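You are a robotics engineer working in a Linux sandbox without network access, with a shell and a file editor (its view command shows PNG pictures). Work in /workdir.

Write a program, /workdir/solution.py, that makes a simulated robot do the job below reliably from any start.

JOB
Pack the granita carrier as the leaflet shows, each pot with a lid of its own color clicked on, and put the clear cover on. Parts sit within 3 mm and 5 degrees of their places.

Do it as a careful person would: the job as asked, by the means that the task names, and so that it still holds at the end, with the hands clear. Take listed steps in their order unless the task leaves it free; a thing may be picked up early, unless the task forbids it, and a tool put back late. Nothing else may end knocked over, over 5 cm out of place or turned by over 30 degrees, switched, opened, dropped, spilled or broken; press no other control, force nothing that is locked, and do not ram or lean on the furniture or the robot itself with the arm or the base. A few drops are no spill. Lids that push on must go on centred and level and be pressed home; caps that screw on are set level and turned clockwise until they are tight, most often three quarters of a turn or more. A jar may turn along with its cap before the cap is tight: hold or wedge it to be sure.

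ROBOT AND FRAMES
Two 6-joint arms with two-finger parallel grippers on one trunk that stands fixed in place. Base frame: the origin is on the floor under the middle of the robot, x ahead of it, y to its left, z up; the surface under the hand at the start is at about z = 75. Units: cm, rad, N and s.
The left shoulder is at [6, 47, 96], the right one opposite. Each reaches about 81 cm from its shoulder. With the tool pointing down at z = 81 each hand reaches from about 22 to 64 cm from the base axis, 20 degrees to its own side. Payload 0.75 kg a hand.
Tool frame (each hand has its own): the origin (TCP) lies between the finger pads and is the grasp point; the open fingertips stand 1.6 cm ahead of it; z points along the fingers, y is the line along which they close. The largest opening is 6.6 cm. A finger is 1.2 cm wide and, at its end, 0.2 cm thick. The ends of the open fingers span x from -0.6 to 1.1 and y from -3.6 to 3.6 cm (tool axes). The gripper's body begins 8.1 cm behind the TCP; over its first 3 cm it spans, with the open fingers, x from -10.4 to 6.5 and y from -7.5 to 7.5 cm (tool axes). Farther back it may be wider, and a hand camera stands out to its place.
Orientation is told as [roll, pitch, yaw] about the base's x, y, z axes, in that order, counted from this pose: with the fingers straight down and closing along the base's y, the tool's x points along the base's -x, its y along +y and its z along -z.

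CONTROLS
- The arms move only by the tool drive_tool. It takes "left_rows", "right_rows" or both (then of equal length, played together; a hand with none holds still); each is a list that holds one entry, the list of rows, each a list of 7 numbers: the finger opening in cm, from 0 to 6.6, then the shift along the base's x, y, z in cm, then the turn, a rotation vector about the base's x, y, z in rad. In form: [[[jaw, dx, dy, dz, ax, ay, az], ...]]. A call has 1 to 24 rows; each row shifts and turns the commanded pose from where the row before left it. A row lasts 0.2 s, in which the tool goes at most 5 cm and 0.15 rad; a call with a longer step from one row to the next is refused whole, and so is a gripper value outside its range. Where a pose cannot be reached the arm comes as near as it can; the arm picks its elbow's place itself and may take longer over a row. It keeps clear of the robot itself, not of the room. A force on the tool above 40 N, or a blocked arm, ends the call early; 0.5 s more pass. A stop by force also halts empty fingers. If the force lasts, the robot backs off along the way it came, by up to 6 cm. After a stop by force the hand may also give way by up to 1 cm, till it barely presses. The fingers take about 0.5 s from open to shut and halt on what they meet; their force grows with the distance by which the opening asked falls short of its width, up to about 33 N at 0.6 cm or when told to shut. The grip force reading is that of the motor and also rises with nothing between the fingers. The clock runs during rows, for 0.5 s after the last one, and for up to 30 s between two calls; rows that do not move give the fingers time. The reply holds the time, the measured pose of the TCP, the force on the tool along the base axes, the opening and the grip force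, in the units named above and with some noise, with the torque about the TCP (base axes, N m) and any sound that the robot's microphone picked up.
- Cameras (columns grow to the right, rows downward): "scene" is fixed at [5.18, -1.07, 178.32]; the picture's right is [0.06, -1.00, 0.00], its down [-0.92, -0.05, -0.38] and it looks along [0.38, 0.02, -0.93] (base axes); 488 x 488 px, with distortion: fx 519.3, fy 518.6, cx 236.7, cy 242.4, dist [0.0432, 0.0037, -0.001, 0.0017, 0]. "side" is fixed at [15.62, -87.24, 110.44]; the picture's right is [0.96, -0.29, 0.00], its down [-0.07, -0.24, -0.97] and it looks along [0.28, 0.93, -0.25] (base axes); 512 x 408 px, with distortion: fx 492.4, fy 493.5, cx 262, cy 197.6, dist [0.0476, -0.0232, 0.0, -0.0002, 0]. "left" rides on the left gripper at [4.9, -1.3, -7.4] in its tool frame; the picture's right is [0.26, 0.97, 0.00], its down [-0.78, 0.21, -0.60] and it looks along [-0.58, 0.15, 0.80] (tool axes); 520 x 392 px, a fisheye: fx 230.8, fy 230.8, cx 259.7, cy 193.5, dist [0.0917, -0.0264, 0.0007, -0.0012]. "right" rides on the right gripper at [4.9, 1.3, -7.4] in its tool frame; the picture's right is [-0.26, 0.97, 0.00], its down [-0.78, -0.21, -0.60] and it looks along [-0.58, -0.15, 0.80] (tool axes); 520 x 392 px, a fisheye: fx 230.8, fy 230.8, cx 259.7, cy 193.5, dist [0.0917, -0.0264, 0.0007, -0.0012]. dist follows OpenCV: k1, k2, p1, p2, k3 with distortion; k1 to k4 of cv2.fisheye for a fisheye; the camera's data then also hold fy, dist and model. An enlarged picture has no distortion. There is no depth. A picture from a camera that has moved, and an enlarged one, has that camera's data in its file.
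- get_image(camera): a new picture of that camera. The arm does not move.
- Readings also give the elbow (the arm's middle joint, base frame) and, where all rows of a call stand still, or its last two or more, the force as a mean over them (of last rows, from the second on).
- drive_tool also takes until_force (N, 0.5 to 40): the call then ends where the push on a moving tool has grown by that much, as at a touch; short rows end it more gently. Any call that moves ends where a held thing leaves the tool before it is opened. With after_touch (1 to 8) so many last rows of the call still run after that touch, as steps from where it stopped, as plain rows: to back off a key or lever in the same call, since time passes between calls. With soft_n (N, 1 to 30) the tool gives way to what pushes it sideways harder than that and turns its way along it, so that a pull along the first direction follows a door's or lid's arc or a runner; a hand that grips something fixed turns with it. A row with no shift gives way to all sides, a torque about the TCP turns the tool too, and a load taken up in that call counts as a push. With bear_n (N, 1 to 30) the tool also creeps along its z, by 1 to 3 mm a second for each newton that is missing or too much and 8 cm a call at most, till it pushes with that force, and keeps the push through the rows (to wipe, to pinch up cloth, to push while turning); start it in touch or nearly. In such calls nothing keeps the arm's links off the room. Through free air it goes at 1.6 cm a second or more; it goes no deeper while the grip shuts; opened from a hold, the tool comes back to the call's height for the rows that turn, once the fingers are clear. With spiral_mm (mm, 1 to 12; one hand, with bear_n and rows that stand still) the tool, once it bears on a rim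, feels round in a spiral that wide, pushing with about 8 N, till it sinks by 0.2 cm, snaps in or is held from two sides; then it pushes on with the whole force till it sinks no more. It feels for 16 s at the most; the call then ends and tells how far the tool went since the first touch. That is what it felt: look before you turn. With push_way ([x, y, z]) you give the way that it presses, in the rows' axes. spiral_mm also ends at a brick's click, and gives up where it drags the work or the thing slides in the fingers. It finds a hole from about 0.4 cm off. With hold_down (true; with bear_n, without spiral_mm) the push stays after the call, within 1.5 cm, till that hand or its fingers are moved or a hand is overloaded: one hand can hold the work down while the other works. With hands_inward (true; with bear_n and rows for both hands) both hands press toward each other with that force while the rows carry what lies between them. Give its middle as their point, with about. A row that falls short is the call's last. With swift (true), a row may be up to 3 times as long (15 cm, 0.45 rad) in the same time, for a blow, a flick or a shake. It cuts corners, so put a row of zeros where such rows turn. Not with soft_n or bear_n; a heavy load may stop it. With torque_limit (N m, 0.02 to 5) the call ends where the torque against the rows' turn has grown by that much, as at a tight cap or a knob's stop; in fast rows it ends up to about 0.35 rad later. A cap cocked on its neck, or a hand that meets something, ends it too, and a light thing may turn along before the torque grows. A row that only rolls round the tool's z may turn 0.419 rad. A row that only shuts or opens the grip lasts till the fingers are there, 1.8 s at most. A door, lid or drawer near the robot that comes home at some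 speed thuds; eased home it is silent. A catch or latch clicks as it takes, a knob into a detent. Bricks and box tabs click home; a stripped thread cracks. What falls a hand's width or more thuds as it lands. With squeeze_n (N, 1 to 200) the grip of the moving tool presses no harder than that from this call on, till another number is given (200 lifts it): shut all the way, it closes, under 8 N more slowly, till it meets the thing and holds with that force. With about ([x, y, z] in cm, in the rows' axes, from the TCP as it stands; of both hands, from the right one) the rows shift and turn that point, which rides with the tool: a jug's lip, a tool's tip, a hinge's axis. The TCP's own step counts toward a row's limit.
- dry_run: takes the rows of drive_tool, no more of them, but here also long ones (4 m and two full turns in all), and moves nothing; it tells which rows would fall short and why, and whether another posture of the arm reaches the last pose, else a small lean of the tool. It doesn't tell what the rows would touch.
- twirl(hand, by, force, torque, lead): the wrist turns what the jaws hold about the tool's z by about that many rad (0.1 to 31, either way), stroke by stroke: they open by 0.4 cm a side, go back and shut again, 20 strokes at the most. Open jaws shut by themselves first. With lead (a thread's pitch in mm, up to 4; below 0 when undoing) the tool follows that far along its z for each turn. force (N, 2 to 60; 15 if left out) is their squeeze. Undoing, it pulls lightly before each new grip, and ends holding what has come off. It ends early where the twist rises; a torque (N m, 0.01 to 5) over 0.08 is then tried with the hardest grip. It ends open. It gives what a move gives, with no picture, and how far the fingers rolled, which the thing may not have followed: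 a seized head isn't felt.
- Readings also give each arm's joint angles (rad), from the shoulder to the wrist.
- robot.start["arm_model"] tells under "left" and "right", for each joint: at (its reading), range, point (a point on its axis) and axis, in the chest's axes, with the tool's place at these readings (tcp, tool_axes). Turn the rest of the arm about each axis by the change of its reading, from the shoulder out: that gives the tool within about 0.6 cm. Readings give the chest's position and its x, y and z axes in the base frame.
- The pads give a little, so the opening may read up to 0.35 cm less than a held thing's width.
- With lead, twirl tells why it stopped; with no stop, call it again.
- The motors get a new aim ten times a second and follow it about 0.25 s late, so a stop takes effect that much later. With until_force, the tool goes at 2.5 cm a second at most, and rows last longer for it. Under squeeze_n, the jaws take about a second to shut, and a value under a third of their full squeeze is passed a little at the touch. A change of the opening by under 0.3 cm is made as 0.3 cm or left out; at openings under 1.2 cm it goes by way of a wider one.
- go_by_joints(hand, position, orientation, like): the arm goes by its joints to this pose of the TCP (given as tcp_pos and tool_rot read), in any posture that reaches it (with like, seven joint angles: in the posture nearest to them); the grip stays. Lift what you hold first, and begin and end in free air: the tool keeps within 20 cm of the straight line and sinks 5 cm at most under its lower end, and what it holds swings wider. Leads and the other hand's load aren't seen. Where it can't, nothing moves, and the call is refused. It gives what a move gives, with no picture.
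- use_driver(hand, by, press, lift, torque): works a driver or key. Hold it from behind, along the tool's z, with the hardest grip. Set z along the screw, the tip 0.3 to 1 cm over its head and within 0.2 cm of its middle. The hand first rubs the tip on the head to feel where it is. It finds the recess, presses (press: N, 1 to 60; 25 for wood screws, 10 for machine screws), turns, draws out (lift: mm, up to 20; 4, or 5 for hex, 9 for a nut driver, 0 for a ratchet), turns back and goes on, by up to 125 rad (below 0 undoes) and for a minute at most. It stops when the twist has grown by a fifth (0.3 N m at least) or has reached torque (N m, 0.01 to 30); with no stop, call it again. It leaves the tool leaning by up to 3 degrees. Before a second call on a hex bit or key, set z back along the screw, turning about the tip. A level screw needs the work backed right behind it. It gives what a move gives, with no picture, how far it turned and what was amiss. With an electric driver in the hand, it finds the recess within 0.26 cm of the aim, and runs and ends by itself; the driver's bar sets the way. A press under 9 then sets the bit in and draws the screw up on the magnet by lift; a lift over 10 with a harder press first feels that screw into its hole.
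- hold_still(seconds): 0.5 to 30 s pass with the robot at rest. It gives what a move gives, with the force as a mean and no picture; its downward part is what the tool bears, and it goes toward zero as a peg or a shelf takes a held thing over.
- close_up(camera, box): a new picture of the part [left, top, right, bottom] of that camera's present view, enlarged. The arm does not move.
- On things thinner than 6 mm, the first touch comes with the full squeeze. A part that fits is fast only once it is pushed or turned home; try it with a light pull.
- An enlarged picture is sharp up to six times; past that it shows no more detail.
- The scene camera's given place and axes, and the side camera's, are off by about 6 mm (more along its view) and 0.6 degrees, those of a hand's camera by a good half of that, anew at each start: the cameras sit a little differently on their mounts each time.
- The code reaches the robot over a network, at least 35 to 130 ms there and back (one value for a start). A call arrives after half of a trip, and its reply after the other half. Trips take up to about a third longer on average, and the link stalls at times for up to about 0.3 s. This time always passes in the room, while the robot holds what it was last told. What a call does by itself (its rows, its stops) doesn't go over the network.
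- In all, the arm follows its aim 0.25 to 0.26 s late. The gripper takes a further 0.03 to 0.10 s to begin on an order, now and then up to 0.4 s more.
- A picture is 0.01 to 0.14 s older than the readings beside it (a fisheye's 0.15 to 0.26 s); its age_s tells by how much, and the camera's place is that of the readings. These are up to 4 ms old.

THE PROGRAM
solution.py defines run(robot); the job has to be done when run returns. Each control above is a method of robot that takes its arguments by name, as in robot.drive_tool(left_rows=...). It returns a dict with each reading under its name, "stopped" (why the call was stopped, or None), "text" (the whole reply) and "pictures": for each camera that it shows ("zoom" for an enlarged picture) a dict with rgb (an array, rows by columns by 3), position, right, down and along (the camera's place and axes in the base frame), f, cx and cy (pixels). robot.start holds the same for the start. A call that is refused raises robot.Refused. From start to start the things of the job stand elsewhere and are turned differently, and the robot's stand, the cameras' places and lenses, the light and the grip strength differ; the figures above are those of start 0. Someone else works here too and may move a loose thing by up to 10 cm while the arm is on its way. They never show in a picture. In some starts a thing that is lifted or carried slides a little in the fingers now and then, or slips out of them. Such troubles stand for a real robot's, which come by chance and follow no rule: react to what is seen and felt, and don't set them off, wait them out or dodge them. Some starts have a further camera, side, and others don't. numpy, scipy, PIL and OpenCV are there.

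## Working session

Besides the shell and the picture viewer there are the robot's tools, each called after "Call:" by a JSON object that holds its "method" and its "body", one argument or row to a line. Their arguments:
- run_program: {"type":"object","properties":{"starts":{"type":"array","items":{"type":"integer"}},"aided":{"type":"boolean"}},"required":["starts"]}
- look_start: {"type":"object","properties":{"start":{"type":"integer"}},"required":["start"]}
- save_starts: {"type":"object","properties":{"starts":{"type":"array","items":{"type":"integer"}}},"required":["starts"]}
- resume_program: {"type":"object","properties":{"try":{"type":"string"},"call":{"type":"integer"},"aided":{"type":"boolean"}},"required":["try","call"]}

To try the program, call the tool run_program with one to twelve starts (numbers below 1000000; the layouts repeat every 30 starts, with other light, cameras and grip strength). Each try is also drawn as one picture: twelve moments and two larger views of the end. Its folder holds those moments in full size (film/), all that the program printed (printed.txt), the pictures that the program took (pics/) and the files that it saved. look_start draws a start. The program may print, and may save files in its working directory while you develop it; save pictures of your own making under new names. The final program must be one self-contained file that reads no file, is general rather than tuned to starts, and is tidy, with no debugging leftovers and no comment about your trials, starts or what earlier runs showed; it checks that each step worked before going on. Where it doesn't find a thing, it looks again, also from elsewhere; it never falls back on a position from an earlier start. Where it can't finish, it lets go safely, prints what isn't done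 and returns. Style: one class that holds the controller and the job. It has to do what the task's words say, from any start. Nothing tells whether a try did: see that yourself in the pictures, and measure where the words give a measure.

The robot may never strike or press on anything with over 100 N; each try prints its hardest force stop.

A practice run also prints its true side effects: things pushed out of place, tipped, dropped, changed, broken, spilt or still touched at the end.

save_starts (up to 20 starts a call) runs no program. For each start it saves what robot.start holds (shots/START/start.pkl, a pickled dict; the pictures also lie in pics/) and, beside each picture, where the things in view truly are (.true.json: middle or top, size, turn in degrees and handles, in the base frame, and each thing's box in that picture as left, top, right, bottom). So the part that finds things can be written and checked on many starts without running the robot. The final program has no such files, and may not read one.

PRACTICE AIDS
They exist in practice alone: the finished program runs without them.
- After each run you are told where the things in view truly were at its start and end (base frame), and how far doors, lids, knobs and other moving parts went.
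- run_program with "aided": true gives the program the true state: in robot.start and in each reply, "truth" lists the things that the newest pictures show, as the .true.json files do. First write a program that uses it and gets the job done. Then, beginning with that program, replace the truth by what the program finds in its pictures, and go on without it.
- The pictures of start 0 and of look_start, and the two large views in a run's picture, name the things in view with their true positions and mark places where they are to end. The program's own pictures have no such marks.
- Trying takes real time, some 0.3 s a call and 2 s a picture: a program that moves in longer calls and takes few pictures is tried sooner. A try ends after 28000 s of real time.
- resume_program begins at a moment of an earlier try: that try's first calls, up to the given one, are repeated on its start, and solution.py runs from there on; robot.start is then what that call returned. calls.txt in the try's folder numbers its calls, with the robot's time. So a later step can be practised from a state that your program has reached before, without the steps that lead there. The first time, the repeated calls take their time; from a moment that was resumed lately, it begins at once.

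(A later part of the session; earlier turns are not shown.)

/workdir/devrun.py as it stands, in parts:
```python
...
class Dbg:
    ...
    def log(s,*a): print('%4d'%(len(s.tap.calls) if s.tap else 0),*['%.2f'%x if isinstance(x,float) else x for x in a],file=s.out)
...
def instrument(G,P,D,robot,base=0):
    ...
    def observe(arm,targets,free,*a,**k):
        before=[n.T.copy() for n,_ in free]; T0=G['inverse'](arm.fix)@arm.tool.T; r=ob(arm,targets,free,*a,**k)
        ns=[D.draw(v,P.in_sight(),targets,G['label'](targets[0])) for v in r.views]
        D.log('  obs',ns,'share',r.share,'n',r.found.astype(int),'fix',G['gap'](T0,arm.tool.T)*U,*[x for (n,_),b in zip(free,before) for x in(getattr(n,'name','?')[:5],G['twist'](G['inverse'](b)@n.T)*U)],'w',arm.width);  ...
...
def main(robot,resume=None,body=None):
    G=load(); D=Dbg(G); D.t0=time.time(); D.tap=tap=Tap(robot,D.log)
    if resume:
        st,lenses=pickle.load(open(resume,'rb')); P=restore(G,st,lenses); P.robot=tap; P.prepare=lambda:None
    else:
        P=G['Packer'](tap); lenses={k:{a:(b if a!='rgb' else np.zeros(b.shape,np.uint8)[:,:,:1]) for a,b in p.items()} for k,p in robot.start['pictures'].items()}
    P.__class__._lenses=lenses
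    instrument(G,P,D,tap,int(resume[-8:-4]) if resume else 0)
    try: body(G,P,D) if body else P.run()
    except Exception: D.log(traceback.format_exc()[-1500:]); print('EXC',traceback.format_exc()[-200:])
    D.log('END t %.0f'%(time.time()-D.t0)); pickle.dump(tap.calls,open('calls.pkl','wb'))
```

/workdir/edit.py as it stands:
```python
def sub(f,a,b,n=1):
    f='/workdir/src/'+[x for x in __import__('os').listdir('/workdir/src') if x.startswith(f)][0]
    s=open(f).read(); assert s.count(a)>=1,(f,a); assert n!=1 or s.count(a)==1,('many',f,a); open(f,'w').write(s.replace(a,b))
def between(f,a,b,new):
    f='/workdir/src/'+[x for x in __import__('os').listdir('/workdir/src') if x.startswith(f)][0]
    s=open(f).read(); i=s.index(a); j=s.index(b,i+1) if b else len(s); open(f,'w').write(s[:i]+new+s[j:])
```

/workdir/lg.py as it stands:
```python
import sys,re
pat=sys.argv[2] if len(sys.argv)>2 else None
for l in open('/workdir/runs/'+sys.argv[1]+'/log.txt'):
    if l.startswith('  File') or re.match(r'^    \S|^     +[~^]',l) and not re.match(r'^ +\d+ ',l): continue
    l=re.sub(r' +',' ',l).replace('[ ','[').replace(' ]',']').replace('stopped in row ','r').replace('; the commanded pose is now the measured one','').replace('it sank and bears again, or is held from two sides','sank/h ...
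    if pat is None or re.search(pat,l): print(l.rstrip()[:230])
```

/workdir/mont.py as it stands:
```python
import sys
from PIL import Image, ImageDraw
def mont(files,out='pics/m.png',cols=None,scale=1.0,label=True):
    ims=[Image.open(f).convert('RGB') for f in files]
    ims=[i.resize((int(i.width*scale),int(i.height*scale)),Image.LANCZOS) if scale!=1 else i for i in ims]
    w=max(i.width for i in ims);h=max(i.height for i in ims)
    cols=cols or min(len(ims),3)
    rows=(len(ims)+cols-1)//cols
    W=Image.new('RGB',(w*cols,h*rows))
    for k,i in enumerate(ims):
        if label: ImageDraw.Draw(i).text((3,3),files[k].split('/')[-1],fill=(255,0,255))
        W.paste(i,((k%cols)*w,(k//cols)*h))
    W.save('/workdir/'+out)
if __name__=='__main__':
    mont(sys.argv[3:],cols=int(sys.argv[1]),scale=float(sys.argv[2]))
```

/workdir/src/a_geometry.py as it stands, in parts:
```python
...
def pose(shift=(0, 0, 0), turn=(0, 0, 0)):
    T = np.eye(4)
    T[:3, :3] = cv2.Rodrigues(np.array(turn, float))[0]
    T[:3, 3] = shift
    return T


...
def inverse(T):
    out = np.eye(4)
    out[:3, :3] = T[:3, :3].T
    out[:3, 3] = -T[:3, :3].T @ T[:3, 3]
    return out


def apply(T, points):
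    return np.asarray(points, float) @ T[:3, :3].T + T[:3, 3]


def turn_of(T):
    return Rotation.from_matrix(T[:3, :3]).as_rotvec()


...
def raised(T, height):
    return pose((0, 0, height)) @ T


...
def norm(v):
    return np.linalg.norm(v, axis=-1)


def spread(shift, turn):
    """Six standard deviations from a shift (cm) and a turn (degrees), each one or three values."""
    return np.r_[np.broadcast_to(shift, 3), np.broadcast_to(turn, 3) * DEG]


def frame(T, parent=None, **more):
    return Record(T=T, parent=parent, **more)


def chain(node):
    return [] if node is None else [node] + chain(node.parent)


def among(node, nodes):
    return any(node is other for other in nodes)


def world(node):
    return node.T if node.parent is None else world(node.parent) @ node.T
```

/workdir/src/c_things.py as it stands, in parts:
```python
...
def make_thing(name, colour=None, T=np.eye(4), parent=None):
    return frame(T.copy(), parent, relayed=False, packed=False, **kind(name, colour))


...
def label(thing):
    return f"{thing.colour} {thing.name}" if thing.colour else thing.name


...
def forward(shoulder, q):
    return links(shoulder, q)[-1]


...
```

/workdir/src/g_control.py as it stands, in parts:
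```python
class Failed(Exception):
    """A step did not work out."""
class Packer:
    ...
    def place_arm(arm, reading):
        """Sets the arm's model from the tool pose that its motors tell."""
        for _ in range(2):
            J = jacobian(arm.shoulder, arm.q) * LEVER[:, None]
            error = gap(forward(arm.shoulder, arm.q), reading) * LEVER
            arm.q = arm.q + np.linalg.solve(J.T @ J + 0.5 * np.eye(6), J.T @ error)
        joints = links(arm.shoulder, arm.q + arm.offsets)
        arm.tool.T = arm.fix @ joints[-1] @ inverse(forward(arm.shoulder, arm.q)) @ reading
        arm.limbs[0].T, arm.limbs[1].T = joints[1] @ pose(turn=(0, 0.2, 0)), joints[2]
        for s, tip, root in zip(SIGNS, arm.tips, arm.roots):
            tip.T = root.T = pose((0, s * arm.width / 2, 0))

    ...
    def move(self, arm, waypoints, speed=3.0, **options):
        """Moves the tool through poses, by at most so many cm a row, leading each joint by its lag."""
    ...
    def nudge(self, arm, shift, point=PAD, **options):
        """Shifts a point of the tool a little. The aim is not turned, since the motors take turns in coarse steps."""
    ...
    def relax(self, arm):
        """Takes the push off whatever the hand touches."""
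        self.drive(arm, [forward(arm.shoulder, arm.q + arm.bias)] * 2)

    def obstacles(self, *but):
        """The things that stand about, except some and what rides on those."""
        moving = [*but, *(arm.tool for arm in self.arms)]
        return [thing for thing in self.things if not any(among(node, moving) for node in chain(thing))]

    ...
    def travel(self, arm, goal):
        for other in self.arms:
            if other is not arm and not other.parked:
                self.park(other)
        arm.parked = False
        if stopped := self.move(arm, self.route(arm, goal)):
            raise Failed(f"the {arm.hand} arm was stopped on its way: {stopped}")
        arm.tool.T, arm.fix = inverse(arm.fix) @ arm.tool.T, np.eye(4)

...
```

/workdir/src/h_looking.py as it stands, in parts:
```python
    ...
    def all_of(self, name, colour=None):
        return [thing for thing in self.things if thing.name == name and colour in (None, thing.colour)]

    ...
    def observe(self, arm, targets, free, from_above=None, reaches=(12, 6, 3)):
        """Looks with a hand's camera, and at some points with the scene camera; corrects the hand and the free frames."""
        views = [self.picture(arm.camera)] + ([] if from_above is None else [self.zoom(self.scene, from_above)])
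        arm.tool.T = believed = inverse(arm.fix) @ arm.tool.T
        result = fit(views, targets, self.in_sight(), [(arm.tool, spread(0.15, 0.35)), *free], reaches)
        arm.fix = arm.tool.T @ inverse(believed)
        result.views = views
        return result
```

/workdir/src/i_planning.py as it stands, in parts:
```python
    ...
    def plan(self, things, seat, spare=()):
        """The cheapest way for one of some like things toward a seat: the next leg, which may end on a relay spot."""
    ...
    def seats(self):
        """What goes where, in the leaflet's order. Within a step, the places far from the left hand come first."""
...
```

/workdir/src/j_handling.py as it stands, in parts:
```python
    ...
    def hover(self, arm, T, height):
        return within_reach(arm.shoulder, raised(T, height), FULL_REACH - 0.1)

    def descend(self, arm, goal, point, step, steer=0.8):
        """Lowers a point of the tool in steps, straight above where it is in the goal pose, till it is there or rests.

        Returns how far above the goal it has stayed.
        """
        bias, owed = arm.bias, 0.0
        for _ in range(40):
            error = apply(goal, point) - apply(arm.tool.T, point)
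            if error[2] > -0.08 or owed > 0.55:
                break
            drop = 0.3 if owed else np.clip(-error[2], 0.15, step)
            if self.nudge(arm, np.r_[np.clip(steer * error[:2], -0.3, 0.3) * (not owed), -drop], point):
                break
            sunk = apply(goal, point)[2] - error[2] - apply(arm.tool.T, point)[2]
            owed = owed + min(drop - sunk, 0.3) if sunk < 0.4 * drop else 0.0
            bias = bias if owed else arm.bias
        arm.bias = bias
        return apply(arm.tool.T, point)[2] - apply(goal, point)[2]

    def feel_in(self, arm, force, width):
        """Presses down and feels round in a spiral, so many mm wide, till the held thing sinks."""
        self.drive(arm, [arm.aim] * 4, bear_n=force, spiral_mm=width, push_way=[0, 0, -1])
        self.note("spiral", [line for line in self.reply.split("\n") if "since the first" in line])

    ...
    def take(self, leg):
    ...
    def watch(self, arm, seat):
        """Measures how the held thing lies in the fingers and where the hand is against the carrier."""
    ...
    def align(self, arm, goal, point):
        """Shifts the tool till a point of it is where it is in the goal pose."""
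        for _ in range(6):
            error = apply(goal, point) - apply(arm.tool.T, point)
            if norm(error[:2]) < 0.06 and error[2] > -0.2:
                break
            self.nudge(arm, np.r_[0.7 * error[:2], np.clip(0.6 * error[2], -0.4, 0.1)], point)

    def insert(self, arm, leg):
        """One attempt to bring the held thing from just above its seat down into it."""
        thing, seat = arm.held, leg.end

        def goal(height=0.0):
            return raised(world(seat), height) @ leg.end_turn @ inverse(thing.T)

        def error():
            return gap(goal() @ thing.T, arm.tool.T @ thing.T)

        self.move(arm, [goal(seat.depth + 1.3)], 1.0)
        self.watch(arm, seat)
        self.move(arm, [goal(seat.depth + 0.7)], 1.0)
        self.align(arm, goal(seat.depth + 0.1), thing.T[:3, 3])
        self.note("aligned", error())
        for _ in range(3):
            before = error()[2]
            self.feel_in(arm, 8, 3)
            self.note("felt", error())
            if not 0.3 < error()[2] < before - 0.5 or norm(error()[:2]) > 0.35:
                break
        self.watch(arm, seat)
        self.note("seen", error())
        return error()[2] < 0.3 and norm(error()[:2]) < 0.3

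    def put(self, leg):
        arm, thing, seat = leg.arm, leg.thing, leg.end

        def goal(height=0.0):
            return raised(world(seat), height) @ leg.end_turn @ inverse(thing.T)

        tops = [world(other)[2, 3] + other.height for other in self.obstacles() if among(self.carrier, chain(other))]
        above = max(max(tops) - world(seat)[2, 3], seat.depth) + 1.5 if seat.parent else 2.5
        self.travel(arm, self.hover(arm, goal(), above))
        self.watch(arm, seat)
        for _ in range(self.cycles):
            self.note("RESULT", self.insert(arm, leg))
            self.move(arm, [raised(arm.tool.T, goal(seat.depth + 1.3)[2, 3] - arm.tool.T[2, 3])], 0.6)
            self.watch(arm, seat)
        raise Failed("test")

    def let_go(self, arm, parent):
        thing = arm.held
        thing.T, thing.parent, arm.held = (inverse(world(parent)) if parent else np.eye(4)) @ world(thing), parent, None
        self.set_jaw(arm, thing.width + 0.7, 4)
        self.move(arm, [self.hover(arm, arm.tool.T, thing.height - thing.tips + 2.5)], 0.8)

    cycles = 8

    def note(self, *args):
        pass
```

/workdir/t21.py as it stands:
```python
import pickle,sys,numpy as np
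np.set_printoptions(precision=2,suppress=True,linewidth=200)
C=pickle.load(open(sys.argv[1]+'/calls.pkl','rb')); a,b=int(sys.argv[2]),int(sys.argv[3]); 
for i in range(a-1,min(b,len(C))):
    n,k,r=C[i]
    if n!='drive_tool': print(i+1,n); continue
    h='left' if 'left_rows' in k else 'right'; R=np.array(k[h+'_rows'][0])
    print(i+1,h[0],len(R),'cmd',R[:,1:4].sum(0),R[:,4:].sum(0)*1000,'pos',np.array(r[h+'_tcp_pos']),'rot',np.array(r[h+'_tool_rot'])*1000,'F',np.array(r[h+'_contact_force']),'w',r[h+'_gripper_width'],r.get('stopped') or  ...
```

Call:
{"method": "resume_program", "body": {
  "try": "013_start5",
  "call": 66
}}

```text
start 5: the program ran to its end; ended at 184 s after 64 calls; force stops 0; side effects: none; picture: runs/018_start5/film.png
truly, at the start (base frame, cm): carrier base middle [51.3, -13.9, 77.1], turned -79.0 degrees; long divider middle [36.9, -13.0, 77.8], turned -90.0 degrees; short divider middle [32.1, -6.4, 77.8], turned -90.0 degrees; freezer pack middle [40.1, -31.5, 78.1], turned 172.0 degrees; short divider middle [32.1, -19.6, 77.8], turned -90.0 degrees; freezer pack middle [54.7, -30.8, 78.1], turned -5.0 degrees; spoon packet middle [33.5, -42.5, 77.8], turned 92.0 degrees; granita pot middle [60.7, 30.4, 77.7], turned -150.0 degrees; granita pot middle [59.3, 12.1, 77.7], turned 84.0 degrees; granita pot middle [74.6, 20.4, 77.7], turned -102.0 degrees; granita pot middle [49.7, 9.8, 77.7], turned -168.0 degrees; granita pot middle [50.1, 28.3, 77.7], turned -87.0 degrees; granita pot middle [61.3, 22.6, 77.7], turned -68.0 degrees; carrier cover middle [49.5, -43.9, 79.3], turned -1.0 degrees; pot lid middle [49.0, 18.3, 75.8], turned 6.0 degrees; pot lid middle [29.7, 6.0, 75.8], turned 142.0 degrees
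truly, at the end (base frame, cm): carrier base middle [51.3, -13.9, 77.1], turned -79.0 degrees; long divider middle [36.9, -13.0, 77.8], turned -90.0 degrees; short divider middle [32.1, -6.4, 77.8], turned -90.0 degrees; freezer pack middle [40.1, -31.5, 78.1], turned 172.0 degrees; short divider middle [32.1, -19.6, 77.8], turned -90.0 degrees; freezer pack middle [54.7, -30.8, 78.1], turned -5.0 degrees; spoon packet middle [33.5, -42.5, 77.8], turned 92.0 degrees; granita pot middle [60.7, 30.4, 77.7], turned -150.0 degrees; granita pot middle [59.3, 12.1, 77.7], turned 84.0 degrees; granita pot middle [74.6, 20.4, 77.7], turned -102.0 degrees; granita pot middle [49.7, 9.8, 77.7], turned -168.0 degrees; granita pot middle [50.1, 28.3, 77.7], turned -87.0 degrees; granita pot middle [61.3, 22.6, 77.7], turned -68.0 degrees; carrier cover middle [49.5, -43.9, 79.3], turned -1.0 degrees; pot lid middle [49.0, 18.3, 75.8], turned 6.0 degrees; pot lid middle [29.7, 6.0, 75.8], turned 142.0 degrees
```

```bash
cd /workdir && python3 lg.py 018_start5
```

```text
 2 diag
 3 move [0.5 -0.3 -1.2] lag [-1. -13. 5. 4. -3. 1.] dq [-0.6 2.9 -1.2 0. -1.9 1.1] aimerr [-9. 7. 3.]
 4 move [-0.7 -0. -2.3] lag [0. -11. -3. 4. -0. 3.] dq [-0.1 1.1 5.7 0.1 -4.5 -1.1] aimerr [-11. 9. 3.]
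 5 move [-0.4 -0.1 -0.9] lag [2. -9. -6. 3. -1. 3.] dq [-0.6 0.8 1.6 0.8 -0.6 -0.1] aimerr [-11. 11. 3.]
 6 move [-0. 0.6 -1.4] lag [2. -9. -6. 2. -2. 2.] dq [0.7 3.4 -1.3 1.2 0.3 2.] aimerr [-11. 14. 1.]
 7 move [-0.2 -0. -1.6] lag [3. -11. -6. 0. -5. 4.] dq [-0.8 4.3 -2.3 1.6 1.8 -1.4] aimerr [-12. 18. 2.]
 8 move [0.2 -0. 0.] lag [4. -7. -10. 1. -4. 4.] dq [0.4 -1. 1.7 -0.8 -2.7 0.4] aimerr [-12. 16. 1.]
 9 move [0.1 0.2 -2.2] lag [4. -9. -10. 2. -4. 4.] dq [0.8 4.8 -1.5 -1. -0.8 0.6] aimerr [-14. 17. 2.]
 10 move [0.2 0.1 -1.] lag [4. -9. -10. 2. -5. 5.] dq [-0. 2.9 -1.8 0.4 -0.1 -0.3] aimerr [-14. 18. 2.]
 11 move [0.8 -0.2 -1.] lag [5. -9. -10. 2. -4. 5.] dq [-0.1 3.2 -2.5 -0.4 -1.8 0.9] aimerr [-14. 17. 1.]
 12 move [0.9 0.7 -1.1] lag [5. -9. -11. 2. -1. 6.] dq [1.2 2.6 -1. 0.2 -3.8 -0.1] aimerr [-13. 16. 1.]
 13 move [0.4 -0.1 -0.] lag [6. -8. -9. 2. -4. 6.] dq [-0.1 1.9 -3.5 -0.1 1.6 0.2] aimerr [-13. 16. 1.]
 14 move [0.2 1. -1.8] lag [5. -9. -10. 0. -4. 7.] dq [1.1 3.9 -0.9 1.8 -1.7 0.1] aimerr [-12. 18. 2.]
 15 move [0.1 -0.1 -1.] lag [6. -8. -12. 2. -4. 6.] dq [0.6 1.9 -0.4 -1.9 -0.9 0.8] aimerr [-14. 17. 2.]
 16 move [1.1 -0. -1.] lag [6. -10. -7. 2. -6. 7.] dq [0. 5.6 -6.9 -0.1 1.3 0.2] aimerr [-14. 17. 2.]
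 17 move [0.1 0.8 -0.7] lag [6. -8. -10. 2. -5. 6.] dq [1.5 0.8 0.8 0. -1.9 1.2] aimerr [-14. 17. 2.]
 18 move [0.9 0. -1.3] lag [6. -10. -7. 2. -6. 7.] dq [0.1 4.9 -4.7 0. -0.3 0.] aimerr [-14. 17. 2.]
 19 move [1.1 0.1 0.1] lag [7. -7. -9. 2. -3. 7.] dq [0.2 0. -0.3 0.3 -4.2 0.1] aimerr [-11. 14. 1.]
 20 move [-0. 0.8 -2.2] lag [7. -8. -12. 1. -1. 8.] dq [1. 3.6 0.8 0.9 -2.7 0.1] aimerr [-12. 16. 1.]
 21 move [0.7 0.9 -1.] lag [6. -9. -11. 1. -1. 7.] dq [1.6 3.9 -3.8 -0. -0.3 1.6] aimerr [-12. 16. 1.]
 22 move [0.2 0.9 -1.1] lag [5. -10. -9. 1. -4. 6.] dq [1.7 4. -3.8 -0.2 1.7 1.7] aimerr [-13. 18. 2.]
 23 move [-0.3 0.9 -1.1] lag [4. -6. -15. 2. -1. 5.] dq [2.1 -0.1 3.8 -0.8 -3.6 1.7] aimerr [-14. 17. 2.]
 24 move [0.9 0. -0.9] lag [4. -8. -12. 2. -3. 5.] dq [0.1 4.6 -5.5 -0. 0.9 0.2] aimerr [-14. 17. 2.]
 25 move [0.7 0.1 -0.9] lag [5. -9. -10. 2. -4. 5.] dq [0.3 3.9 -4.2 -0. 0.2 0.3] aimerr [-14. 17. 2.]
 26 move [0.7 -0. -1.2] lag [6. -11. -7. 2. -6. 6.] dq [-0.1 5.1 -5.4 0.4 1.3 -0.2] aimerr [-14. 18. 2.]
 27 move [0.7 1.2 -0.2] lag [5. -7. -11. 1. -2. 6.] dq [2. -0.3 1.5 0.7 -4.8 0.5] aimerr [-12. 16. 2.]
 28 move [-0.2 -0.1 -1.4] lag [5. -7. -12. 2. -4. 6.] dq [0.3 2.9 -0.8 -1.1 0.3 1.3] aimerr [-14. 17. 2.]
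 28 down
 29 move [0.5 0.1 -1.2] lag [5. -11. -4. 1. -10. 5.] dq [-0.1 5.2 -5.6 0.8 2.3 -0.2] aimerr [-14. 19. 2.]
 30 move [1.3 -0.1 -1.] lag [5. -12. -1. 1. -8. 5.] dq [-0.1 2.2 -0.7 0.4 -6. -0.6] aimerr [-12. 16. 1.]
 31 move [-0.5 0.1 -2.3] lag [5. -15. 3. 1. -12. 5.] dq [0.2 4.9 -1.4 -0.2 1. -0.2] aimerr [-14. 19. 2.]
 32 move [0.8 0. -0.1] lag [5. -13. 3. 1. -10. 3.] dq [0.1 -1.1 2.5 0.3 -6. 0.7] aimerr [-12. 16. 0.]
 33 move [1.5 0.1 -0.6] lag [5. -11. 2. 1. -4. 4.] dq [0.3 -0.3 2.7 0.2 -9.9 -1.2] aimerr [-8. 9. 0.]
 34 move [0.3 0. -0.5] lag [4. -10. 3. 2. -4. 3.] dq [0.4 0.1 1.4 -0.7 -3.4 0.4] aimerr [-7. 7. -0.]
 35 move [0.2 -0. -1.8] lag [5. -12. 7. 1. -7. 1.] dq [-0.3 4.2 -1.7 0.9 -0.9 1.] aimerr [-8. 9. -2.]
 36 move [-0.9 -0.2 -2.] lag [4. -10. 2. 3. -5. 3.] dq [0.3 -0.5 7.7 -1.5 -6. -2.3] aimerr [-10. 9. 0.]
 37 move [0.3 0.1 -0.5] lag [4. -8. 0. 2. -3. 3.] dq [-0.1 -0.9 3.5 1.2 -5.2 -1.] aimerr [-7. 7. -0.]
 38 move [0.2 -0. -1.7] lag [4. -9. 2. 2. -3. 1.] dq [-0. 2.6 1. 0.1 -3.8 1.4] aimerr [-7. 7. -2.]
 39 move [-0.4 0.2 -3.1] lag [4. -13. 5. 2. -6. 1.] dq [0.3 6.2 -1.1 -0.1 -0.6 -0.4] aimerr [-10. 11. -1.]
 40 move [0.1 0.1 -1.3] lag [4. -13. 6. 2. -7. 1.] dq [0.2 1.7 1.2 0.1 -2.9 -0.3] aimerr [-10. 11. -1.]
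 41 move [-0.2 -0.1 -0.5] lag [4. -11. 5. 3. -9. 1.] dq [-0.2 -0.3 2.2 0.1 -1.9 -0.5] aimerr [-10. 11. -1.]
 42 move [0.7 -0. -0.9] lag [4. -10. 5. 2. -6. 1.] dq [-0.2 0.5 2.2 0.9 -6.2 -1.] aimerr [-7. 8. -2.]
 42 in
 43 move [-2.1 0.3 -3.] lag [4. -11. -1. 1. -3. 2.] dq [0. -1.2 12.6 1.2 -7.2 -2.] aimerr [-9. 12. -1.]
 44 move [0.1 0.1 -1.1] lag [4. -15. 5. 1. -5. 2.] dq [0.2 1.5 0.9 0.1 -2.4 -0.3] aimerr [-9. 12. -1.]
 45 move [-3.2 -0. -3.9] lag [4. -16. -4. 2. -3. 1.] dq [0.1 -1.1 15.5 -0.4 -6.5 0.1] aimerr [-14. 18. -2.]
 46 move [-0.8 0.2 -1.6] lag [4. -17. -5. 1. -1. 2.] dq [0.2 -0.9 7.4 0.4 -6.2 -1.9] aimerr [-14. 18. -1.]
 47 move [-1.3 0.1 -2.3] lag [4. -21. -4. 2. -3. 1.] dq [0.1 1.7 4.8 -0. -2.1 0.2] aimerr [-16. 22. -2.]
 48 move [-0.1 0.1 0.] lag [3. -23. 2. 2. -7. 0.] dq [0.1 -0.3 0.6 0. -0.3 0.] aimerr [-16. 22. -2.]
 49 move [-1.8 -0. -3.4] lag [4. -26. -2. 1. -4. 2.] dq [-0.5 1.1 9.9 1.2 -6.6 -2.6] aimerr [-18. 26. -1.]
 50 move [-0.7 0.1 -1.] lag [3. -25. -4. 3. -1. 1.] dq [0.9 -2.8 8.8 -1.4 -7.5 0.5] aimerr [-19. 24. -1.]
 51 move [-1.2 -0.2 -1.8] lag [4. -28. -3. 0. -3. 3.] dq [-1.5 1. 4.7 2.9 -2.1 -3.4] aimerr [-18. 28. -1.]
 52 move [-1.3 0.2 -1.7] lag [3. -29. -4. 2. -3. 1.] dq [1.2 -0.8 7.2 -2.2 -4.5 1.1] aimerr [-21. 28. -1.]
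 53 move [-0.3 0.2 -0.8] lag [3. -31. -1. 3. -4. 1.] dq [0.4 -0.2 3.2 0.2 -3. -0.1] aimerr [-21. 28. -1.]
 54 move [-1.1 0.1 -1.6] lag [3. -31. -3. 1. -2. 1.] dq [-0.6 -1.1 7.9 2.2 -5.5 -0.5] aimerr [-21. 30. -2.]
 55 move [-1.7 0.1 -1.8] lag [3. -33. -4. 1. -3. 1.] dq [0.3 -0.5 7.3 -0.4 -3. -1.5] aimerr [-23. 33. -1.]
 56 move [-0.2 -0.1 -1.1] lag [3. -35. -1. 1. -4. 1.] dq [-0.2 0.8 2.3 0.2 -3.1 -0.8] aimerr [-23. 33. -1.]
 57 move [-0.9 -0.1 -1.8] lag [3. -36. -3. 1. -1. 2.] dq [-0.2 -0.9 8.2 0.5 -7.1 -1.5] aimerr [-23. 33. -1.]
 58 move [-1. 0.2 -1.6] lag [3. -38. -3. 0. -1. 2.] dq [-0. -0.1 5.9 1.2 -4.1 -0.4] aimerr [-23. 35. -2.]
 59 move [-1. -0. -0.9] lag [3. -37. -5. 0. 0. 2.] dq [-0.1 -2.4 7.9 0.4 -5.4 -1.1] aimerr [-23. 35. -2.]
 60 move [0. -0. 0.2] lag [3. -39. 1. 0. -4. 1.] dq [-0. -0.3 -0.2 -0. 0.4 0.1] aimerr [-23. 35. -2.]
 61 move [-1.4 0.2 -1.5] lag [2. -38. -3. 2. -2. 1.] dq [1. -2.1 9.2 -1.5 -6.3 -0.5] aimerr [-25. 35. -1.]
 62 move [-1.2 0. -0.2] lag [2. -36. -6. 2. -1. 1.] dq [-0.1 -4.2 8.8 0.3 -4.5 -0.9] aimerr [-25. 35. -1.]
 63 move [0.3 0. 0.2] lag [3. -36. -2. 1. -2. 0.] dq [-0.4 -1.5 2.3 1.3 -3.5 -0.1] aimerr [-23. 33. -2.]
 64 move [-0.5 -0. -1.6] lag [3. -38. -2. 1. -0. 0.] dq [-0.1 0.6 4.7 0.4 -5.2 -1.] aimerr [-23. 33. -2.]
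 64 END t 32
```

```bash
cd /workdir && cat > solution.py <<'E'
import sys; sys.path.insert(0,'/workdir')
import devrun, numpy as np
def body(G,P,D):
    globals().update({k:v for k,v in G.items() if not k.startswith('__')})
    seat=P.seats()[0]; leg=P.plan(P.all_of('long divider'),seat); P.take(leg); arm,thing=leg.arm,leg.thing
    def goal(h=0,L=0,N=0): return world(seat)@pose((L,N,h))@leg.end_turn@inverse(thing.T)
    def err():
        e=inverse(world(seat)@leg.end_turn)@arm.tool.T@thing.T
        return np.r_[apply(inverse(world(seat)),(arm.tool.T@thing.T)[:3,3])*10,turn_of(e)/DEG].round(1)
    P.travel(arm,goal(5)); P.watch(arm,seat)
    rng=np.random.default_rng(1); ob=P.observe
    for k in range(22):
        L,N=[(0,0),(0,.1),(0,-.1),(.12,0),(-.12,0),(0,.15),(0,-.15),(0,0),(.07,.05),(-.07,-.05),(0,0)][k%11]
        P.move(arm,[goal(4.2)],1.0); P.watch(arm,seat); foot=thing.T[:3,3]
        P.move(arm,[goal(3.7,L,N)],1.0); P.align(arm,goal(3.25,L,N),foot)
        owed=0; bias=arm.bias; track=[]
        for i in range(9):
            e=apply(goal(0,L,N),foot)-apply(arm.tool.T,foot); z=-e[2]
            P.nudge(arm,np.r_[np.clip(.6*e[:2],-.1,.1)*(z>3.0),-.16],foot)
            x=err(); sunk=z-x[2]/10; owed=max(0,owed+.16-sunk); track.append((x,arm.force[2],owed))
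            if x[2]<23.5 or owed>.4: break
        arm.bias=bias
        c=min(track,key=lambda t:abs(t[0][2]-29.5))
        D.log('PECK',L,N,'IN ' if x[2]<23.5 else 'out','at',c[0],'end',x[:3],'F',[t[1] .item() for t in track])
        if x[2]<23.5: P.watch(arm,seat); D.log('   seen',err())
        P.move(arm,[raised(arm.tool.T,1.2)],.6)
def run(robot): devrun.main(robot,resume='/workdir/runs/013_start5/states/0066.pkl',body=body)
E
```

```text
(no output)
```

Call:
{"method": "resume_program", "body": {
  "try": "013_start5",
  "call": 66
}}

```text
start 5: the program ran to its end; ended at 328 s after 223 calls; force stops 2, the hardest at 48 N; side effects: cc long is still touched; picture: runs/019_start5/film.png
truly, at the start (base frame, cm): carrier base middle [51.3, -13.9, 77.1], turned -79.0 degrees; long divider middle [36.9, -13.0, 77.8], turned -90.0 degrees; short divider middle [32.1, -6.4, 77.8], turned -90.0 degrees; freezer pack middle [40.1, -31.5, 78.1], turned 172.0 degrees; short divider middle [32.1, -19.6, 77.8], turned -90.0 degrees; freezer pack middle [54.7, -30.8, 78.1], turned -5.0 degrees; spoon packet middle [33.5, -42.5, 77.8], turned 92.0 degrees; granita pot middle [60.7, 30.4, 77.7], turned -150.0 degrees; granita pot middle [59.3, 12.1, 77.7], turned 84.0 degrees; granita pot middle [74.6, 20.4, 77.7], turned -102.0 degrees; granita pot middle [49.7, 9.8, 77.7], turned -168.0 degrees; granita pot middle [50.1, 28.3, 77.7], turned -87.0 degrees; granita pot middle [61.3, 22.6, 77.7], turned -68.0 degrees; carrier cover middle [49.5, -43.9, 79.3], turned -1.0 degrees; pot lid middle [49.0, 18.3, 75.8], turned 6.0 degrees; pot lid middle [29.7, 6.0, 75.8], turned 142.0 degrees
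truly, at the end (base frame, cm): carrier base middle [51.3, -13.8, 77.1], turned -79.0 degrees; long divider middle [52.6, -11.6, 79.4], turned -85.0 degrees; short divider middle [32.1, -6.4, 77.8], turned -90.0 degrees; freezer pack middle [40.1, -31.5, 78.1], turned 172.0 degrees; short divider middle [32.1, -19.6, 77.8], turned -90.0 degrees; freezer pack middle [54.7, -30.8, 78.1], turned -5.0 degrees; spoon packet middle [33.5, -42.5, 77.8], turned 92.0 degrees; granita pot middle [60.7, 30.4, 77.7], turned -150.0 degrees; granita pot middle [59.3, 12.1, 77.7], turned 84.0 degrees; granita pot middle [74.6, 20.4, 77.7], turned -102.0 degrees; granita pot middle [49.7, 9.8, 77.7], turned -168.0 degrees; granita pot middle [50.1, 28.3, 77.7], turned -87.0 degrees; granita pot middle [61.3, 22.6, 77.7], turned -68.0 degrees; carrier cover middle [49.5, -43.9, 79.3], turned -1.0 degrees; pot lid middle [49.0, 18.3, 75.8], turned 6.0 degrees; pot lid middle [29.7, 6.0, 75.8], turned 142.0 degrees
EXC ^^^^^^^
  File "program.py", line 1289, in watch
    raise Failed(f"the {label(thing)} or its place is not where it should be")
program.Failed: the long divider or its place is not where it should be
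```

```bash
cd /workdir && python3 lg.py 019_start5 'PECK|seen|END|Fail'
```

```text
 31 PECK 0 0 IN at [-0.3 0.7 29.5 -0.4 -0.1 -0.5] end [-0.1 1.2 22.4] F [1.2, 4.1, 4.8, 5.5, 6.9, 6.3, 7.3, 6.9]
 33 seen [-1.1 1.5 23.1 -0.9 -3.5 -0.7]
 50 PECK 0 0.10 IN at [-0.1 0.7 28.8 -0.1 -0.2 -0.1] end [-0.7 1.1 22.7] F [2.5, 3.9, 4.1, 5.7, 6.8, 5.5]
 52 seen [-1.3 1.4 22.8 -0.7 -2.6 -0.8]
 68 PECK 0 -0.10 out at [0.8 -2.6 29.8 -0.2 -0.4 -0.] end [0.1 -0.9 26.9] F [1.0, -1.0, 0.5, 4.8, 7.0, 5.5, 6.1]
 83 PECK 0.12 0 IN at [0.9 -1.1 29.3 0.8 0. -0.3] end [0.2 -0.6 23.2] F [1.6, 1.9, 2.8, 3.2, 3.3, 5.3]
 85 seen [-0.6 -0.4 22.2 0.4 -1.4 0.2]
 101 PECK -0.12 0 IN at [-1.1 0.1 30.8 -0.4 -0.1 0.4] end [-0.4 -0.8 22.3] F [3.3, 2.8, 2.3, 2.7, 3.6, 4.5]
 103 seen [-1.5 -0.5 21.2 -0.6 -1.3 0.3]
 117 PECK 0 0.15 out at [0.6 1.1 29.3 0.1 -0.3 -0.2] end [0.5 2.3 29.2] F [1.8, 2.8, 6.8, 9.6]
 131 PECK 0 -0.15 IN at [1.1 -1.5 29.3 0.5 -0. -0.] end [-0.1 -0.8 21.5] F [1.0, 3.1, 2.6, 3.5, 4.6, 4.8, 4.6]
 133 seen [-0.8 -0.6 20.4 -0.3 -1. 0.4]
 149 PECK 0 0 IN at [-0. -0.4 28.5 0.4 0.1 -0.5] end [0.8 -0.5 21.1] F [2.3, 0.7, 0.6, 3.0, 5.0, 3.5]
 151 seen [-0.9 -0.4 20.4 0.2 -1.9 0.2]
 168 PECK 0.07 0.05 IN at [1.2 -0.7 29.8 0.5 0.2 0.] end [0.2 -0.6 22.2] F [1.2, 1.7, 2.9, 2.8, 3.8, 4.1]
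 170 seen [-0.9 -0. 21.3 0. -1.4 0.5]
 187 PECK -0.07 -0.05 IN at [-0.5 -0.6 29. -0.9 -0.2 0.1] end [-0.4 -0.8 22.3] F [-2.0, -0.2, 0.3, -0.2, 2.3, 2.0]
 189 seen [-1. -0.7 22.4 -1.4 -1.2 0.3]
 203 PECK 0 0 IN at [-0.1 0.1 28.9 -0.5 -0.3 0.3] end [0. -0.2 23.3] F [0.0, -0.5, 0.7, 0.8, 3.2, 0.9]
 205 seen [-0.2 -0.3 22.2 -0.8 -0.5 0.2]
 217 PECK 0 0 IN at [0.1 0.9 21.1 0.6 0.9 -1.1] end [0.1 0.9 21.1] F [-3.1]
 219 seen [-12.2 1.1 -8.9 0.8 1.3 -0.5]
program.Failed: the long divider or its place is not where it should be
 223 END t 165
```

```bash
cd /workdir && python3 lg.py 019_start5 'obs|STOP|SOUND' | sed 's/share//; s/fix.*long/long/; s/carri.*//' | tail -27; python3 t21.py runs/019_start5 203 223 | cut -c1-170; python3 mont.py 4 0.75 runs/019_start5/dbg/0{05,06,25,26,43,44,45,46}.jpg
```

```text
 4 obs [2]  [0.75 0.64] n [102 39] long [-1.2 -0.09 -0. 0.04 0. 0.29] w 2.39
 13 obs [3, 4]  [0.99 0.93] n [102 456] long [1.84 -0.09 0.96 -0.17 -0.7 -0.03] 
 16 obs [5, 6]  [0.99 0.93] n [93 451] long [0.23 0.01 -0.03 0.01 -0.13 0.02] 
 33 obs [7, 8]  [1. 0.95] n [78 431] long [0.93 -0.09 0.79 0.08 -3.18 -0.16] 
 37 obs [9, 10]  [0.99 0.93] n [74 433] long [0. 0.1 0.57 -0.1 -0.83 0.11] 
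 52 obs [11, 12]  [1. 0.94] n [68 391] long [1.06 -0.35 -0.01 0. -2.11 -0.48] 
 56 obs [13, 14]  [0.97 0.93] n [77 424] long [0.33 0.19 0.87 -0.01 -1.87 0.35] 
 72 obs [15, 16]  [0.97 0.94] n [73 446] long [-0.57 0.04 -0.38 0.06 1.49 0.04] 
 85 obs [17, 18]  [0.95 0.94] n [73 389] long [1.11 0.08 -0.57 0.23 -1.11 0.44] 
 89 obs [19, 20]  [0.99 0.94] n [77 436] long [-0.91 -0.12 0.34 -0.26 1. -0.31] 
 103 obs [21, 22]  [0.99 0.94] n [67 390] long [1.2 -0.02 -0.89 0.36 -0.99 0.11] 
 107 obs [23, 24]  [0.95 0.92] n [69 437] long [-0.83 0.19 1.97 -0.4 -0.04 0.01] 
 121 obs [25, 26]  [0.96 0.93] n [72 433] long [0.65 0. -0.09 0.2 -1.33 -0.02] 
 133 obs [27, 28]  [0.99 0.93] n [67 400] long [0.84 -0.12 -0.89 0.1 -0.65 0.1] 
 137 obs [29, 30]  [0.96 0.93] n [75 442] long [-1.62 0. 0.67 -0.35 1.91 -0.34] 
 151 obs [31, 32]  [0.96 0.95] n [70 401] long [1.54 0.05 -0.64 0.39 -1.75 0.4] 
 155 obs [33, 34]  [0.97 0.92] n [74 435] long [-0.95 0.01 1.13 -0.37 0.76 -0.21] 
 170 obs [35, 36]  [0.96 0.95] n [69 408] long [1.1 0.04 -0.91 0.41 -1.07 0.23] 
 174 obs [37, 38]  [0.96 0.93] n [72 440] long [-1.62 -0.08 0.63 -0.41 2.04 -0.44] 
 189 obs [39, 40]  [1. 0.95] n [63 395] long [0.45 0.08 -0.02 0.08 -0.66 0.22] 
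 193 obs [41, 42]  [0.74 0.94] n [64 435] long [0.09 -0.12 -0.68 0.03 0.84 -0.19] 
 205 obs [43, 44]  [0.7 0.78] n [40 315] long [-0. 0.03 -0.53 0.04 -0. 0.01] 
 209 obs [45, 46]  [1. 0.76] n [5 269] long [0. 0.11 -0.18 -0.1 -0.14 -0.27] 
 219 obs [47, 48]  [0.5 0.75] n [1 265] long [0. -0.14 0.32 0.24 0.35 0.57] 
 220 STOP r4 (right hand): the force on the tool passed its limit at 40 N (the readings are from after the stop)
 221 STOP r3 (right hand): the force on the tool passed its limit at 48 N (the readings are from after the stop)
 223 obs [49, 50]  [0. 0.75] n [0 270] long [0. 0. 0. 0. 0. 0.] 
203 r 2 cmd [-0.06  0.01 -0.3 ] [0. 0. 0.] pos [ 50.45 -15.54  81.41] rot [   9.  -15. 1740.] F [5.2 3.5 0.9] w 0.28  
204 get_image
205 close_up
206 r 4 cmd [0.37 0.72 1.68] [ 10.89 -21.74  -4.06] pos [ 50.62 -15.23  82.16] rot [   4.  -14. 1736.] F [-4.2 -3.2 -3.7] w 0.28  
207 r 3 cmd [-0.05 -0.27  0.18] [-17.95  20.7   -6.68] pos [ 50.58 -15.34  82.77] rot [  16.   -5. 1728.] F [-9.8 -7.  -0.7] w 0.28  
208 get_image
209 close_up
210 r 3 cmd [-0.08  0.98 -2.62] [-16.68   7.13  -4.37] pos [ 50.81 -14.66  80.82] rot [  16.    9. 1716.] F [-13.9 -11.4   3.3] w 0.28  
211 r 2 cmd [-0.05 -0.84  1.26] [0. 0. 0.] pos [ 50.46 -14.92  80.76] rot [  26.   16. 1716.] F [15.8 13.2 -4. ] w 0.28  
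212 r 2 cmd [ 0.09 -0.29  0.1 ] [0. 0. 0.] pos [ 50.31 -15.09  80.76] rot [  35.   14. 1730.] F [ 9.9  8.9 -5.6] w 0.28  
213 r 2 cmd [ 0.33 -0.09 -0.03] [0. 0. 0.] pos [ 50.42 -15.11  80.94] rot [  35.   14. 1733.] F [-5.2 -3.  -4.2] w 0.28  
214 r 2 cmd [ 0.14 -0.16  0.18] [0. 0. 0.] pos [ 50.67 -15.52  81.02] rot [  37.   14. 1726.] F [-4.1 -1.6 -4.2] w 0.28  
215 r 2 cmd [-0.26  0.42  0.11] [0. 0. 0.] pos [ 50.73 -15.5   81.2 ] rot [  37.   16. 1721.] F [-1.2 -0.8 -4.3] w 0.28  
216 r 2 cmd [-0.07  0.14  0.22] [0. 0. 0.] pos [ 50.64 -15.37  81.3 ] rot [  38.   15. 1723.] F [-1.9 -2.7 -5.5] w 0.28  
217 r 2 cmd [-0.17 -0.12 -0.24] [0. 0. 0.] pos [ 50.67 -15.34  81.27] rot [  35.   14. 1723.] F [15.3 10.5 -3.1] w 0.28  
218 get_image
219 close_up
220 r 7 cmd [ -0.72   6.15 -14.39] [-104.84    1.68  -80.39] pos [ 51.88 -13.61  79.56] rot [ -12.   44. 1672.] F [15.2 12.5  2.7] w 0.28 stopped in row 4 (right hand): t
221 r 8 cmd [-1.58  1.48 -6.62] [-82.22  21.85 -34.56] pos [ 53.35 -11.87  77.6 ] rot [ -86.   98. 1581.] F [ 5.7  3.6 14. ] w 0.06 stopped in row 3 (right hand): the for
222 get_image
223 close_up
```

View /workdir/pics/m.png

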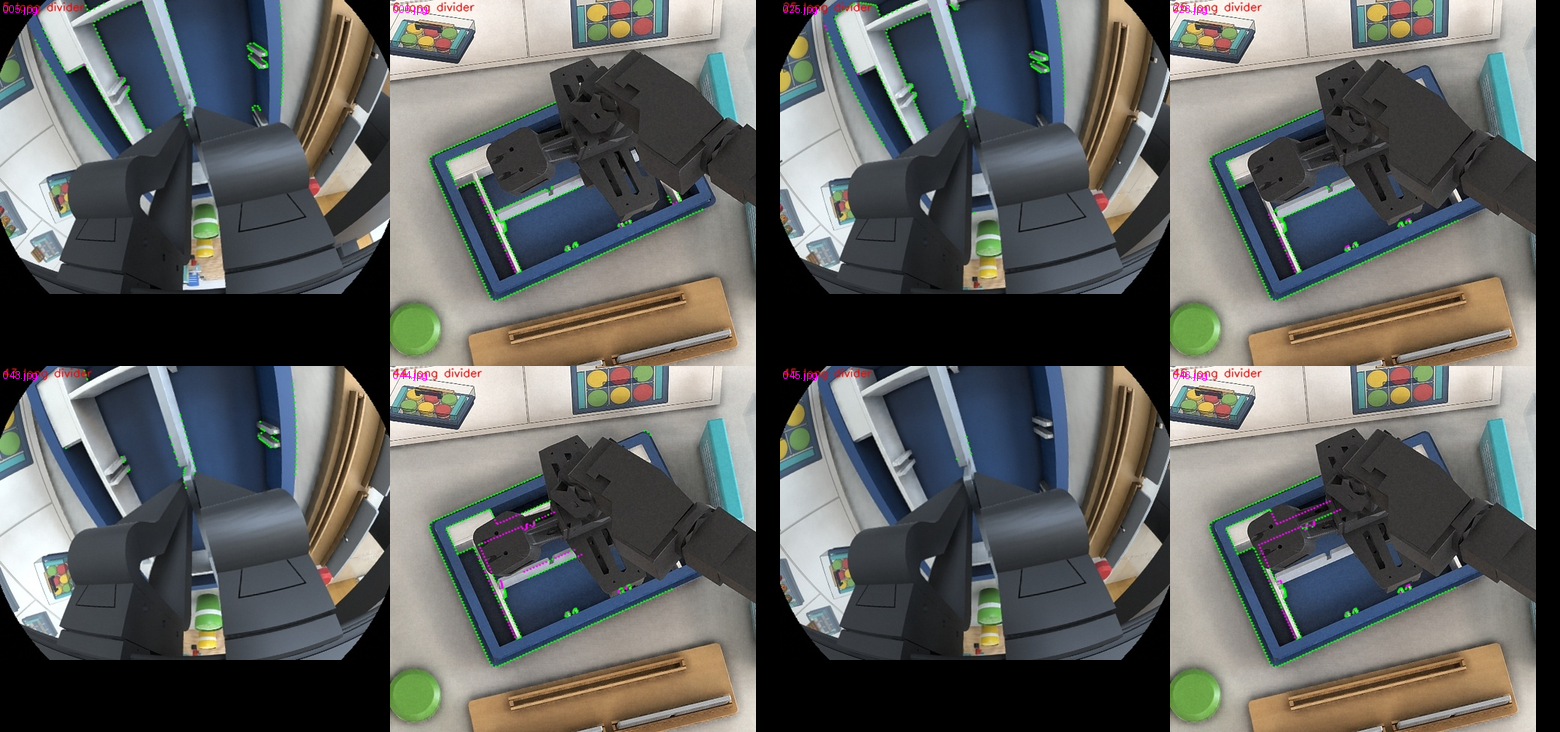

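```bash
cd /workdir && python3 - <<'E'
from edit import *
sub('g_','''        arm.tool.T = arm.fix @ joints[-1] @ inverse(forward(arm.shoulder, arm.q)) @ reading
''','''        arm.reckoned = joints[-1] @ inverse(forward(arm.shoulder, arm.q)) @ reading
        arm.tool.T = arm.fix @ arm.reckoned
''')
sub('g_','''arm.tool.T, arm.fix = inverse(arm.fix) @ arm.tool.T, np.eye(4)''','''arm.tool.T, arm.fix = arm.reckoned, np.eye(4)''')
sub('h_','''        arm.tool.T = believed = inverse(arm.fix) @ arm.tool.T
''','''        arm.tool.T = arm.reckoned
''')
sub('h_','''arm.fix = arm.tool.T @ inverse(believed)''','''arm.fix = arm.tool.T @ inverse(arm.reckoned)''')
sub('a_','''    out = np.eye(4)
    out[:3, :3] = T[:3, :3].T
    out[:3, 3] = -T[:3, :3].T @ T[:3, 3]
    return out
''','''    return np.linalg.inv(T)
''')
between('j_','    def descend(','    def feel_in(','''    def descend(self, arm, goal, point, step, steer=0.6, push=0.5):
        """Lowers a point of the tool in steps, straight above where it is in the goal pose, till it is there or rests.

        It rests when it has stayed behind its aim by push (cm). Returns how far above the goal it is.
        """
        bias, owed = arm.bias, 0.0
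        for _ in range(40):
            error = apply(goal, point) - apply(arm.tool.T, point)
            if error[2] > -0.08 or owed > push:
                break
            drop = min(step, 0.2) if owed > 0.2 else np.clip(-error[2], 0.15, step)
            if self.nudge(arm, np.r_[np.clip(steer * error[:2], -0.6 * drop, 0.6 * drop), -drop], point):
                break
            sunk = apply(goal, point)[2] - error[2] - apply(arm.tool.T, point)[2]
            owed = max(0.0, owed + drop - 1.3 * sunk)
            bias = bias if owed > 0.1 else arm.bias
        arm.bias = bias
        return apply(arm.tool.T, point)[2] - apply(goal, point)[2]

''')
between('j_','    def insert(','    def let_go(','''    def insert(self, arm, leg):
        """One attempt to bring the held thing from just above its seat down into it."""
        thing, seat = arm.held, leg.end

        def goal(height=0.0):
            return raised(world(seat), height) @ leg.end_turn @ inverse(thing.T)

        def error():
            return gap(goal() @ thing.T, arm.tool.T @ thing.T)

        self.move(arm, [goal(seat.depth + 1.2)], 1.0)
        self.watch(arm, seat)
        foot = thing.T[:3, 3]
        self.move(arm, [goal(seat.depth + 0.7)], 1.0)
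        self.align(arm, goal(seat.depth + 0.2), foot)
        self.note("aligned", error())
        entered = self.descend(arm, goal(max(seat.depth - 0.8, -0.2)), foot, 0.16) < 0.3
        self.note("entered", entered, error())
        if entered:
            self.descend(arm, goal(-0.4), foot, 0.45, 0.4)
            self.note("down", error(), arm.force)
        if thing.name == "lid":
            self.watch(arm, seat)
            self.note("seen", error())
            for _ in range(12):
                self.nudge(arm, np.r_[-0.5 * error()[:2], -0.3], foot)
                self.note("press", error(), arm.force)
                if arm.force[2] > 33:
                    break
            self.relax(arm)
            self.watch(arm, seat)
            self.note("seen", error())
            return True
        return error()[2] < 0.3 and norm(error()[:2]) < 0.3

    def put(self, leg):
        arm, thing, seat = leg.arm, leg.thing, leg.end

        def goal(height=0.0):
            return raised(world(seat), height) @ leg.end_turn @ inverse(thing.T)

        tops = [world(other)[2, 3] + other.height for other in self.obstacles() if among(self.carrier, chain(other))]
        above = max(max(tops) - world(seat)[2, 3], seat.depth) + 1.5 if seat.parent else 2.5
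        self.travel(arm, self.hover(arm, goal(), above))
        self.watch(arm, seat)
        for _ in range(5):
            if self.insert(arm, leg):
                break
            self.move(arm, [raised(arm.tool.T, goal(seat.depth + 1.0)[2, 3] - arm.tool.T[2, 3])], 0.6)
        else:
            raise Failed(f"the {label(thing)} did not go down")
        self.let_go(arm, seat.parent)
        result = self.observe(arm, [thing, self.carrier], [(thing, spread(0.2, [2, 2, 2 * (thing.period > 0)]))])
        self.note("RESULT", gap(world(seat) @ leg.end_turn, world(thing)))

''')
sub('j_','''    cycles = 8

''','')
sub('c_','''    return frame(T.copy(), parent, relayed''','''    return frame(T.copy(), parent, relayed''')
E
cat > res.sh <<'E'
cat > /workdir/solution.py <<EE
import sys; sys.path.insert(0,'/workdir')
import devrun
def run(robot): devrun.main(robot,resume='/workdir/runs/$1/states/$(printf %04d $2).pkl')
EE
E
sed -i "s/T0=G\['inverse'\](arm.fix)@arm.tool.T/T0=arm.reckoned/" devrun.py; sed -i "s/P.prepare=lambda:None/P.prepare=lambda:None; P.take_readings(robot.start) if 'left_tcp_pos' in robot.start else [setattr(a,'reckoned',np.linalg.inv(a.fix)@a.tool.T) for a in P.arms]/" devrun.py; bash res.sh 013_start5 66
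```

```text
(no output)
```

Call:
{"method": "resume_program", "body": {
  "try": "013_start5",
  "call": 66
}}

```text
start 5: the program ran to its end; ended at 388 s after 226 calls; force stops 0; side effects: none; picture: runs/020_start5/film.png
truly, at the start (base frame, cm): carrier base middle [51.3, -13.9, 77.1], turned -79.0 degrees; long divider middle [36.9, -13.0, 77.8], turned -90.0 degrees; short divider middle [32.1, -6.4, 77.8], turned -90.0 degrees; freezer pack middle [40.1, -31.5, 78.1], turned 172.0 degrees; short divider middle [32.1, -19.6, 77.8], turned -90.0 degrees; freezer pack middle [54.7, -30.8, 78.1], turned -5.0 degrees; spoon packet middle [33.5, -42.5, 77.8], turned 92.0 degrees; granita pot middle [60.7, 30.4, 77.7], turned -150.0 degrees; granita pot middle [59.3, 12.1, 77.7], turned 84.0 degrees; granita pot middle [74.6, 20.4, 77.7], turned -102.0 degrees; granita pot middle [49.7, 9.8, 77.7], turned -168.0 degrees; granita pot middle [50.1, 28.3, 77.7], turned -87.0 degrees; granita pot middle [61.3, 22.6, 77.7], turned -68.0 degrees; carrier cover middle [49.5, -43.9, 79.3], turned -1.0 degrees; pot lid middle [49.0, 18.3, 75.8], turned 6.0 degrees; pot lid middle [29.7, 6.0, 75.8], turned 142.0 degrees
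truly, at the end (base frame, cm): carrier base middle [51.3, -13.8, 77.1], turned -79.0 degrees; long divider middle [50.3, -14.0, 77.6], turned -79.0 degrees; short divider middle [50.8, -16.9, 77.6], turned -169.0 degrees; freezer pack middle [48.4, -4.0, 79.1], turned -170.0 degrees; short divider middle [49.7, -11.1, 77.6], turned -169.0 degrees; freezer pack middle [52.3, -24.0, 79.1], turned 10.0 degrees; spoon packet middle [57.3, -12.7, 78.8], turned -79.0 degrees; granita pot middle [60.7, 30.4, 77.7], turned -150.0 degrees; granita pot middle [59.3, 12.1, 77.7], turned 84.0 degrees; granita pot middle [74.6, 20.4, 77.7], turned -102.0 degrees; granita pot middle [47.5, 11.2, 77.7], turned -157.0 degrees; granita pot middle [50.1, 28.3, 77.7], turned -87.0 degrees; granita pot middle [61.3, 22.6, 77.7], turned -68.0 degrees; carrier cover middle [49.5, -43.9, 79.3], turned -1.0 degrees; pot lid middle [49.0, 18.3, 75.8], turned 6.0 degrees; pot lid middle [29.7, 6.0, 75.8], turned 142.0 degrees
EXC } arm was stopped on its way: {stopped}")
program.Failed: the right arm was stopped on its way: stopped in row 5 (right hand): the held thing left the tool; the commanded pose is now the measured one
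```

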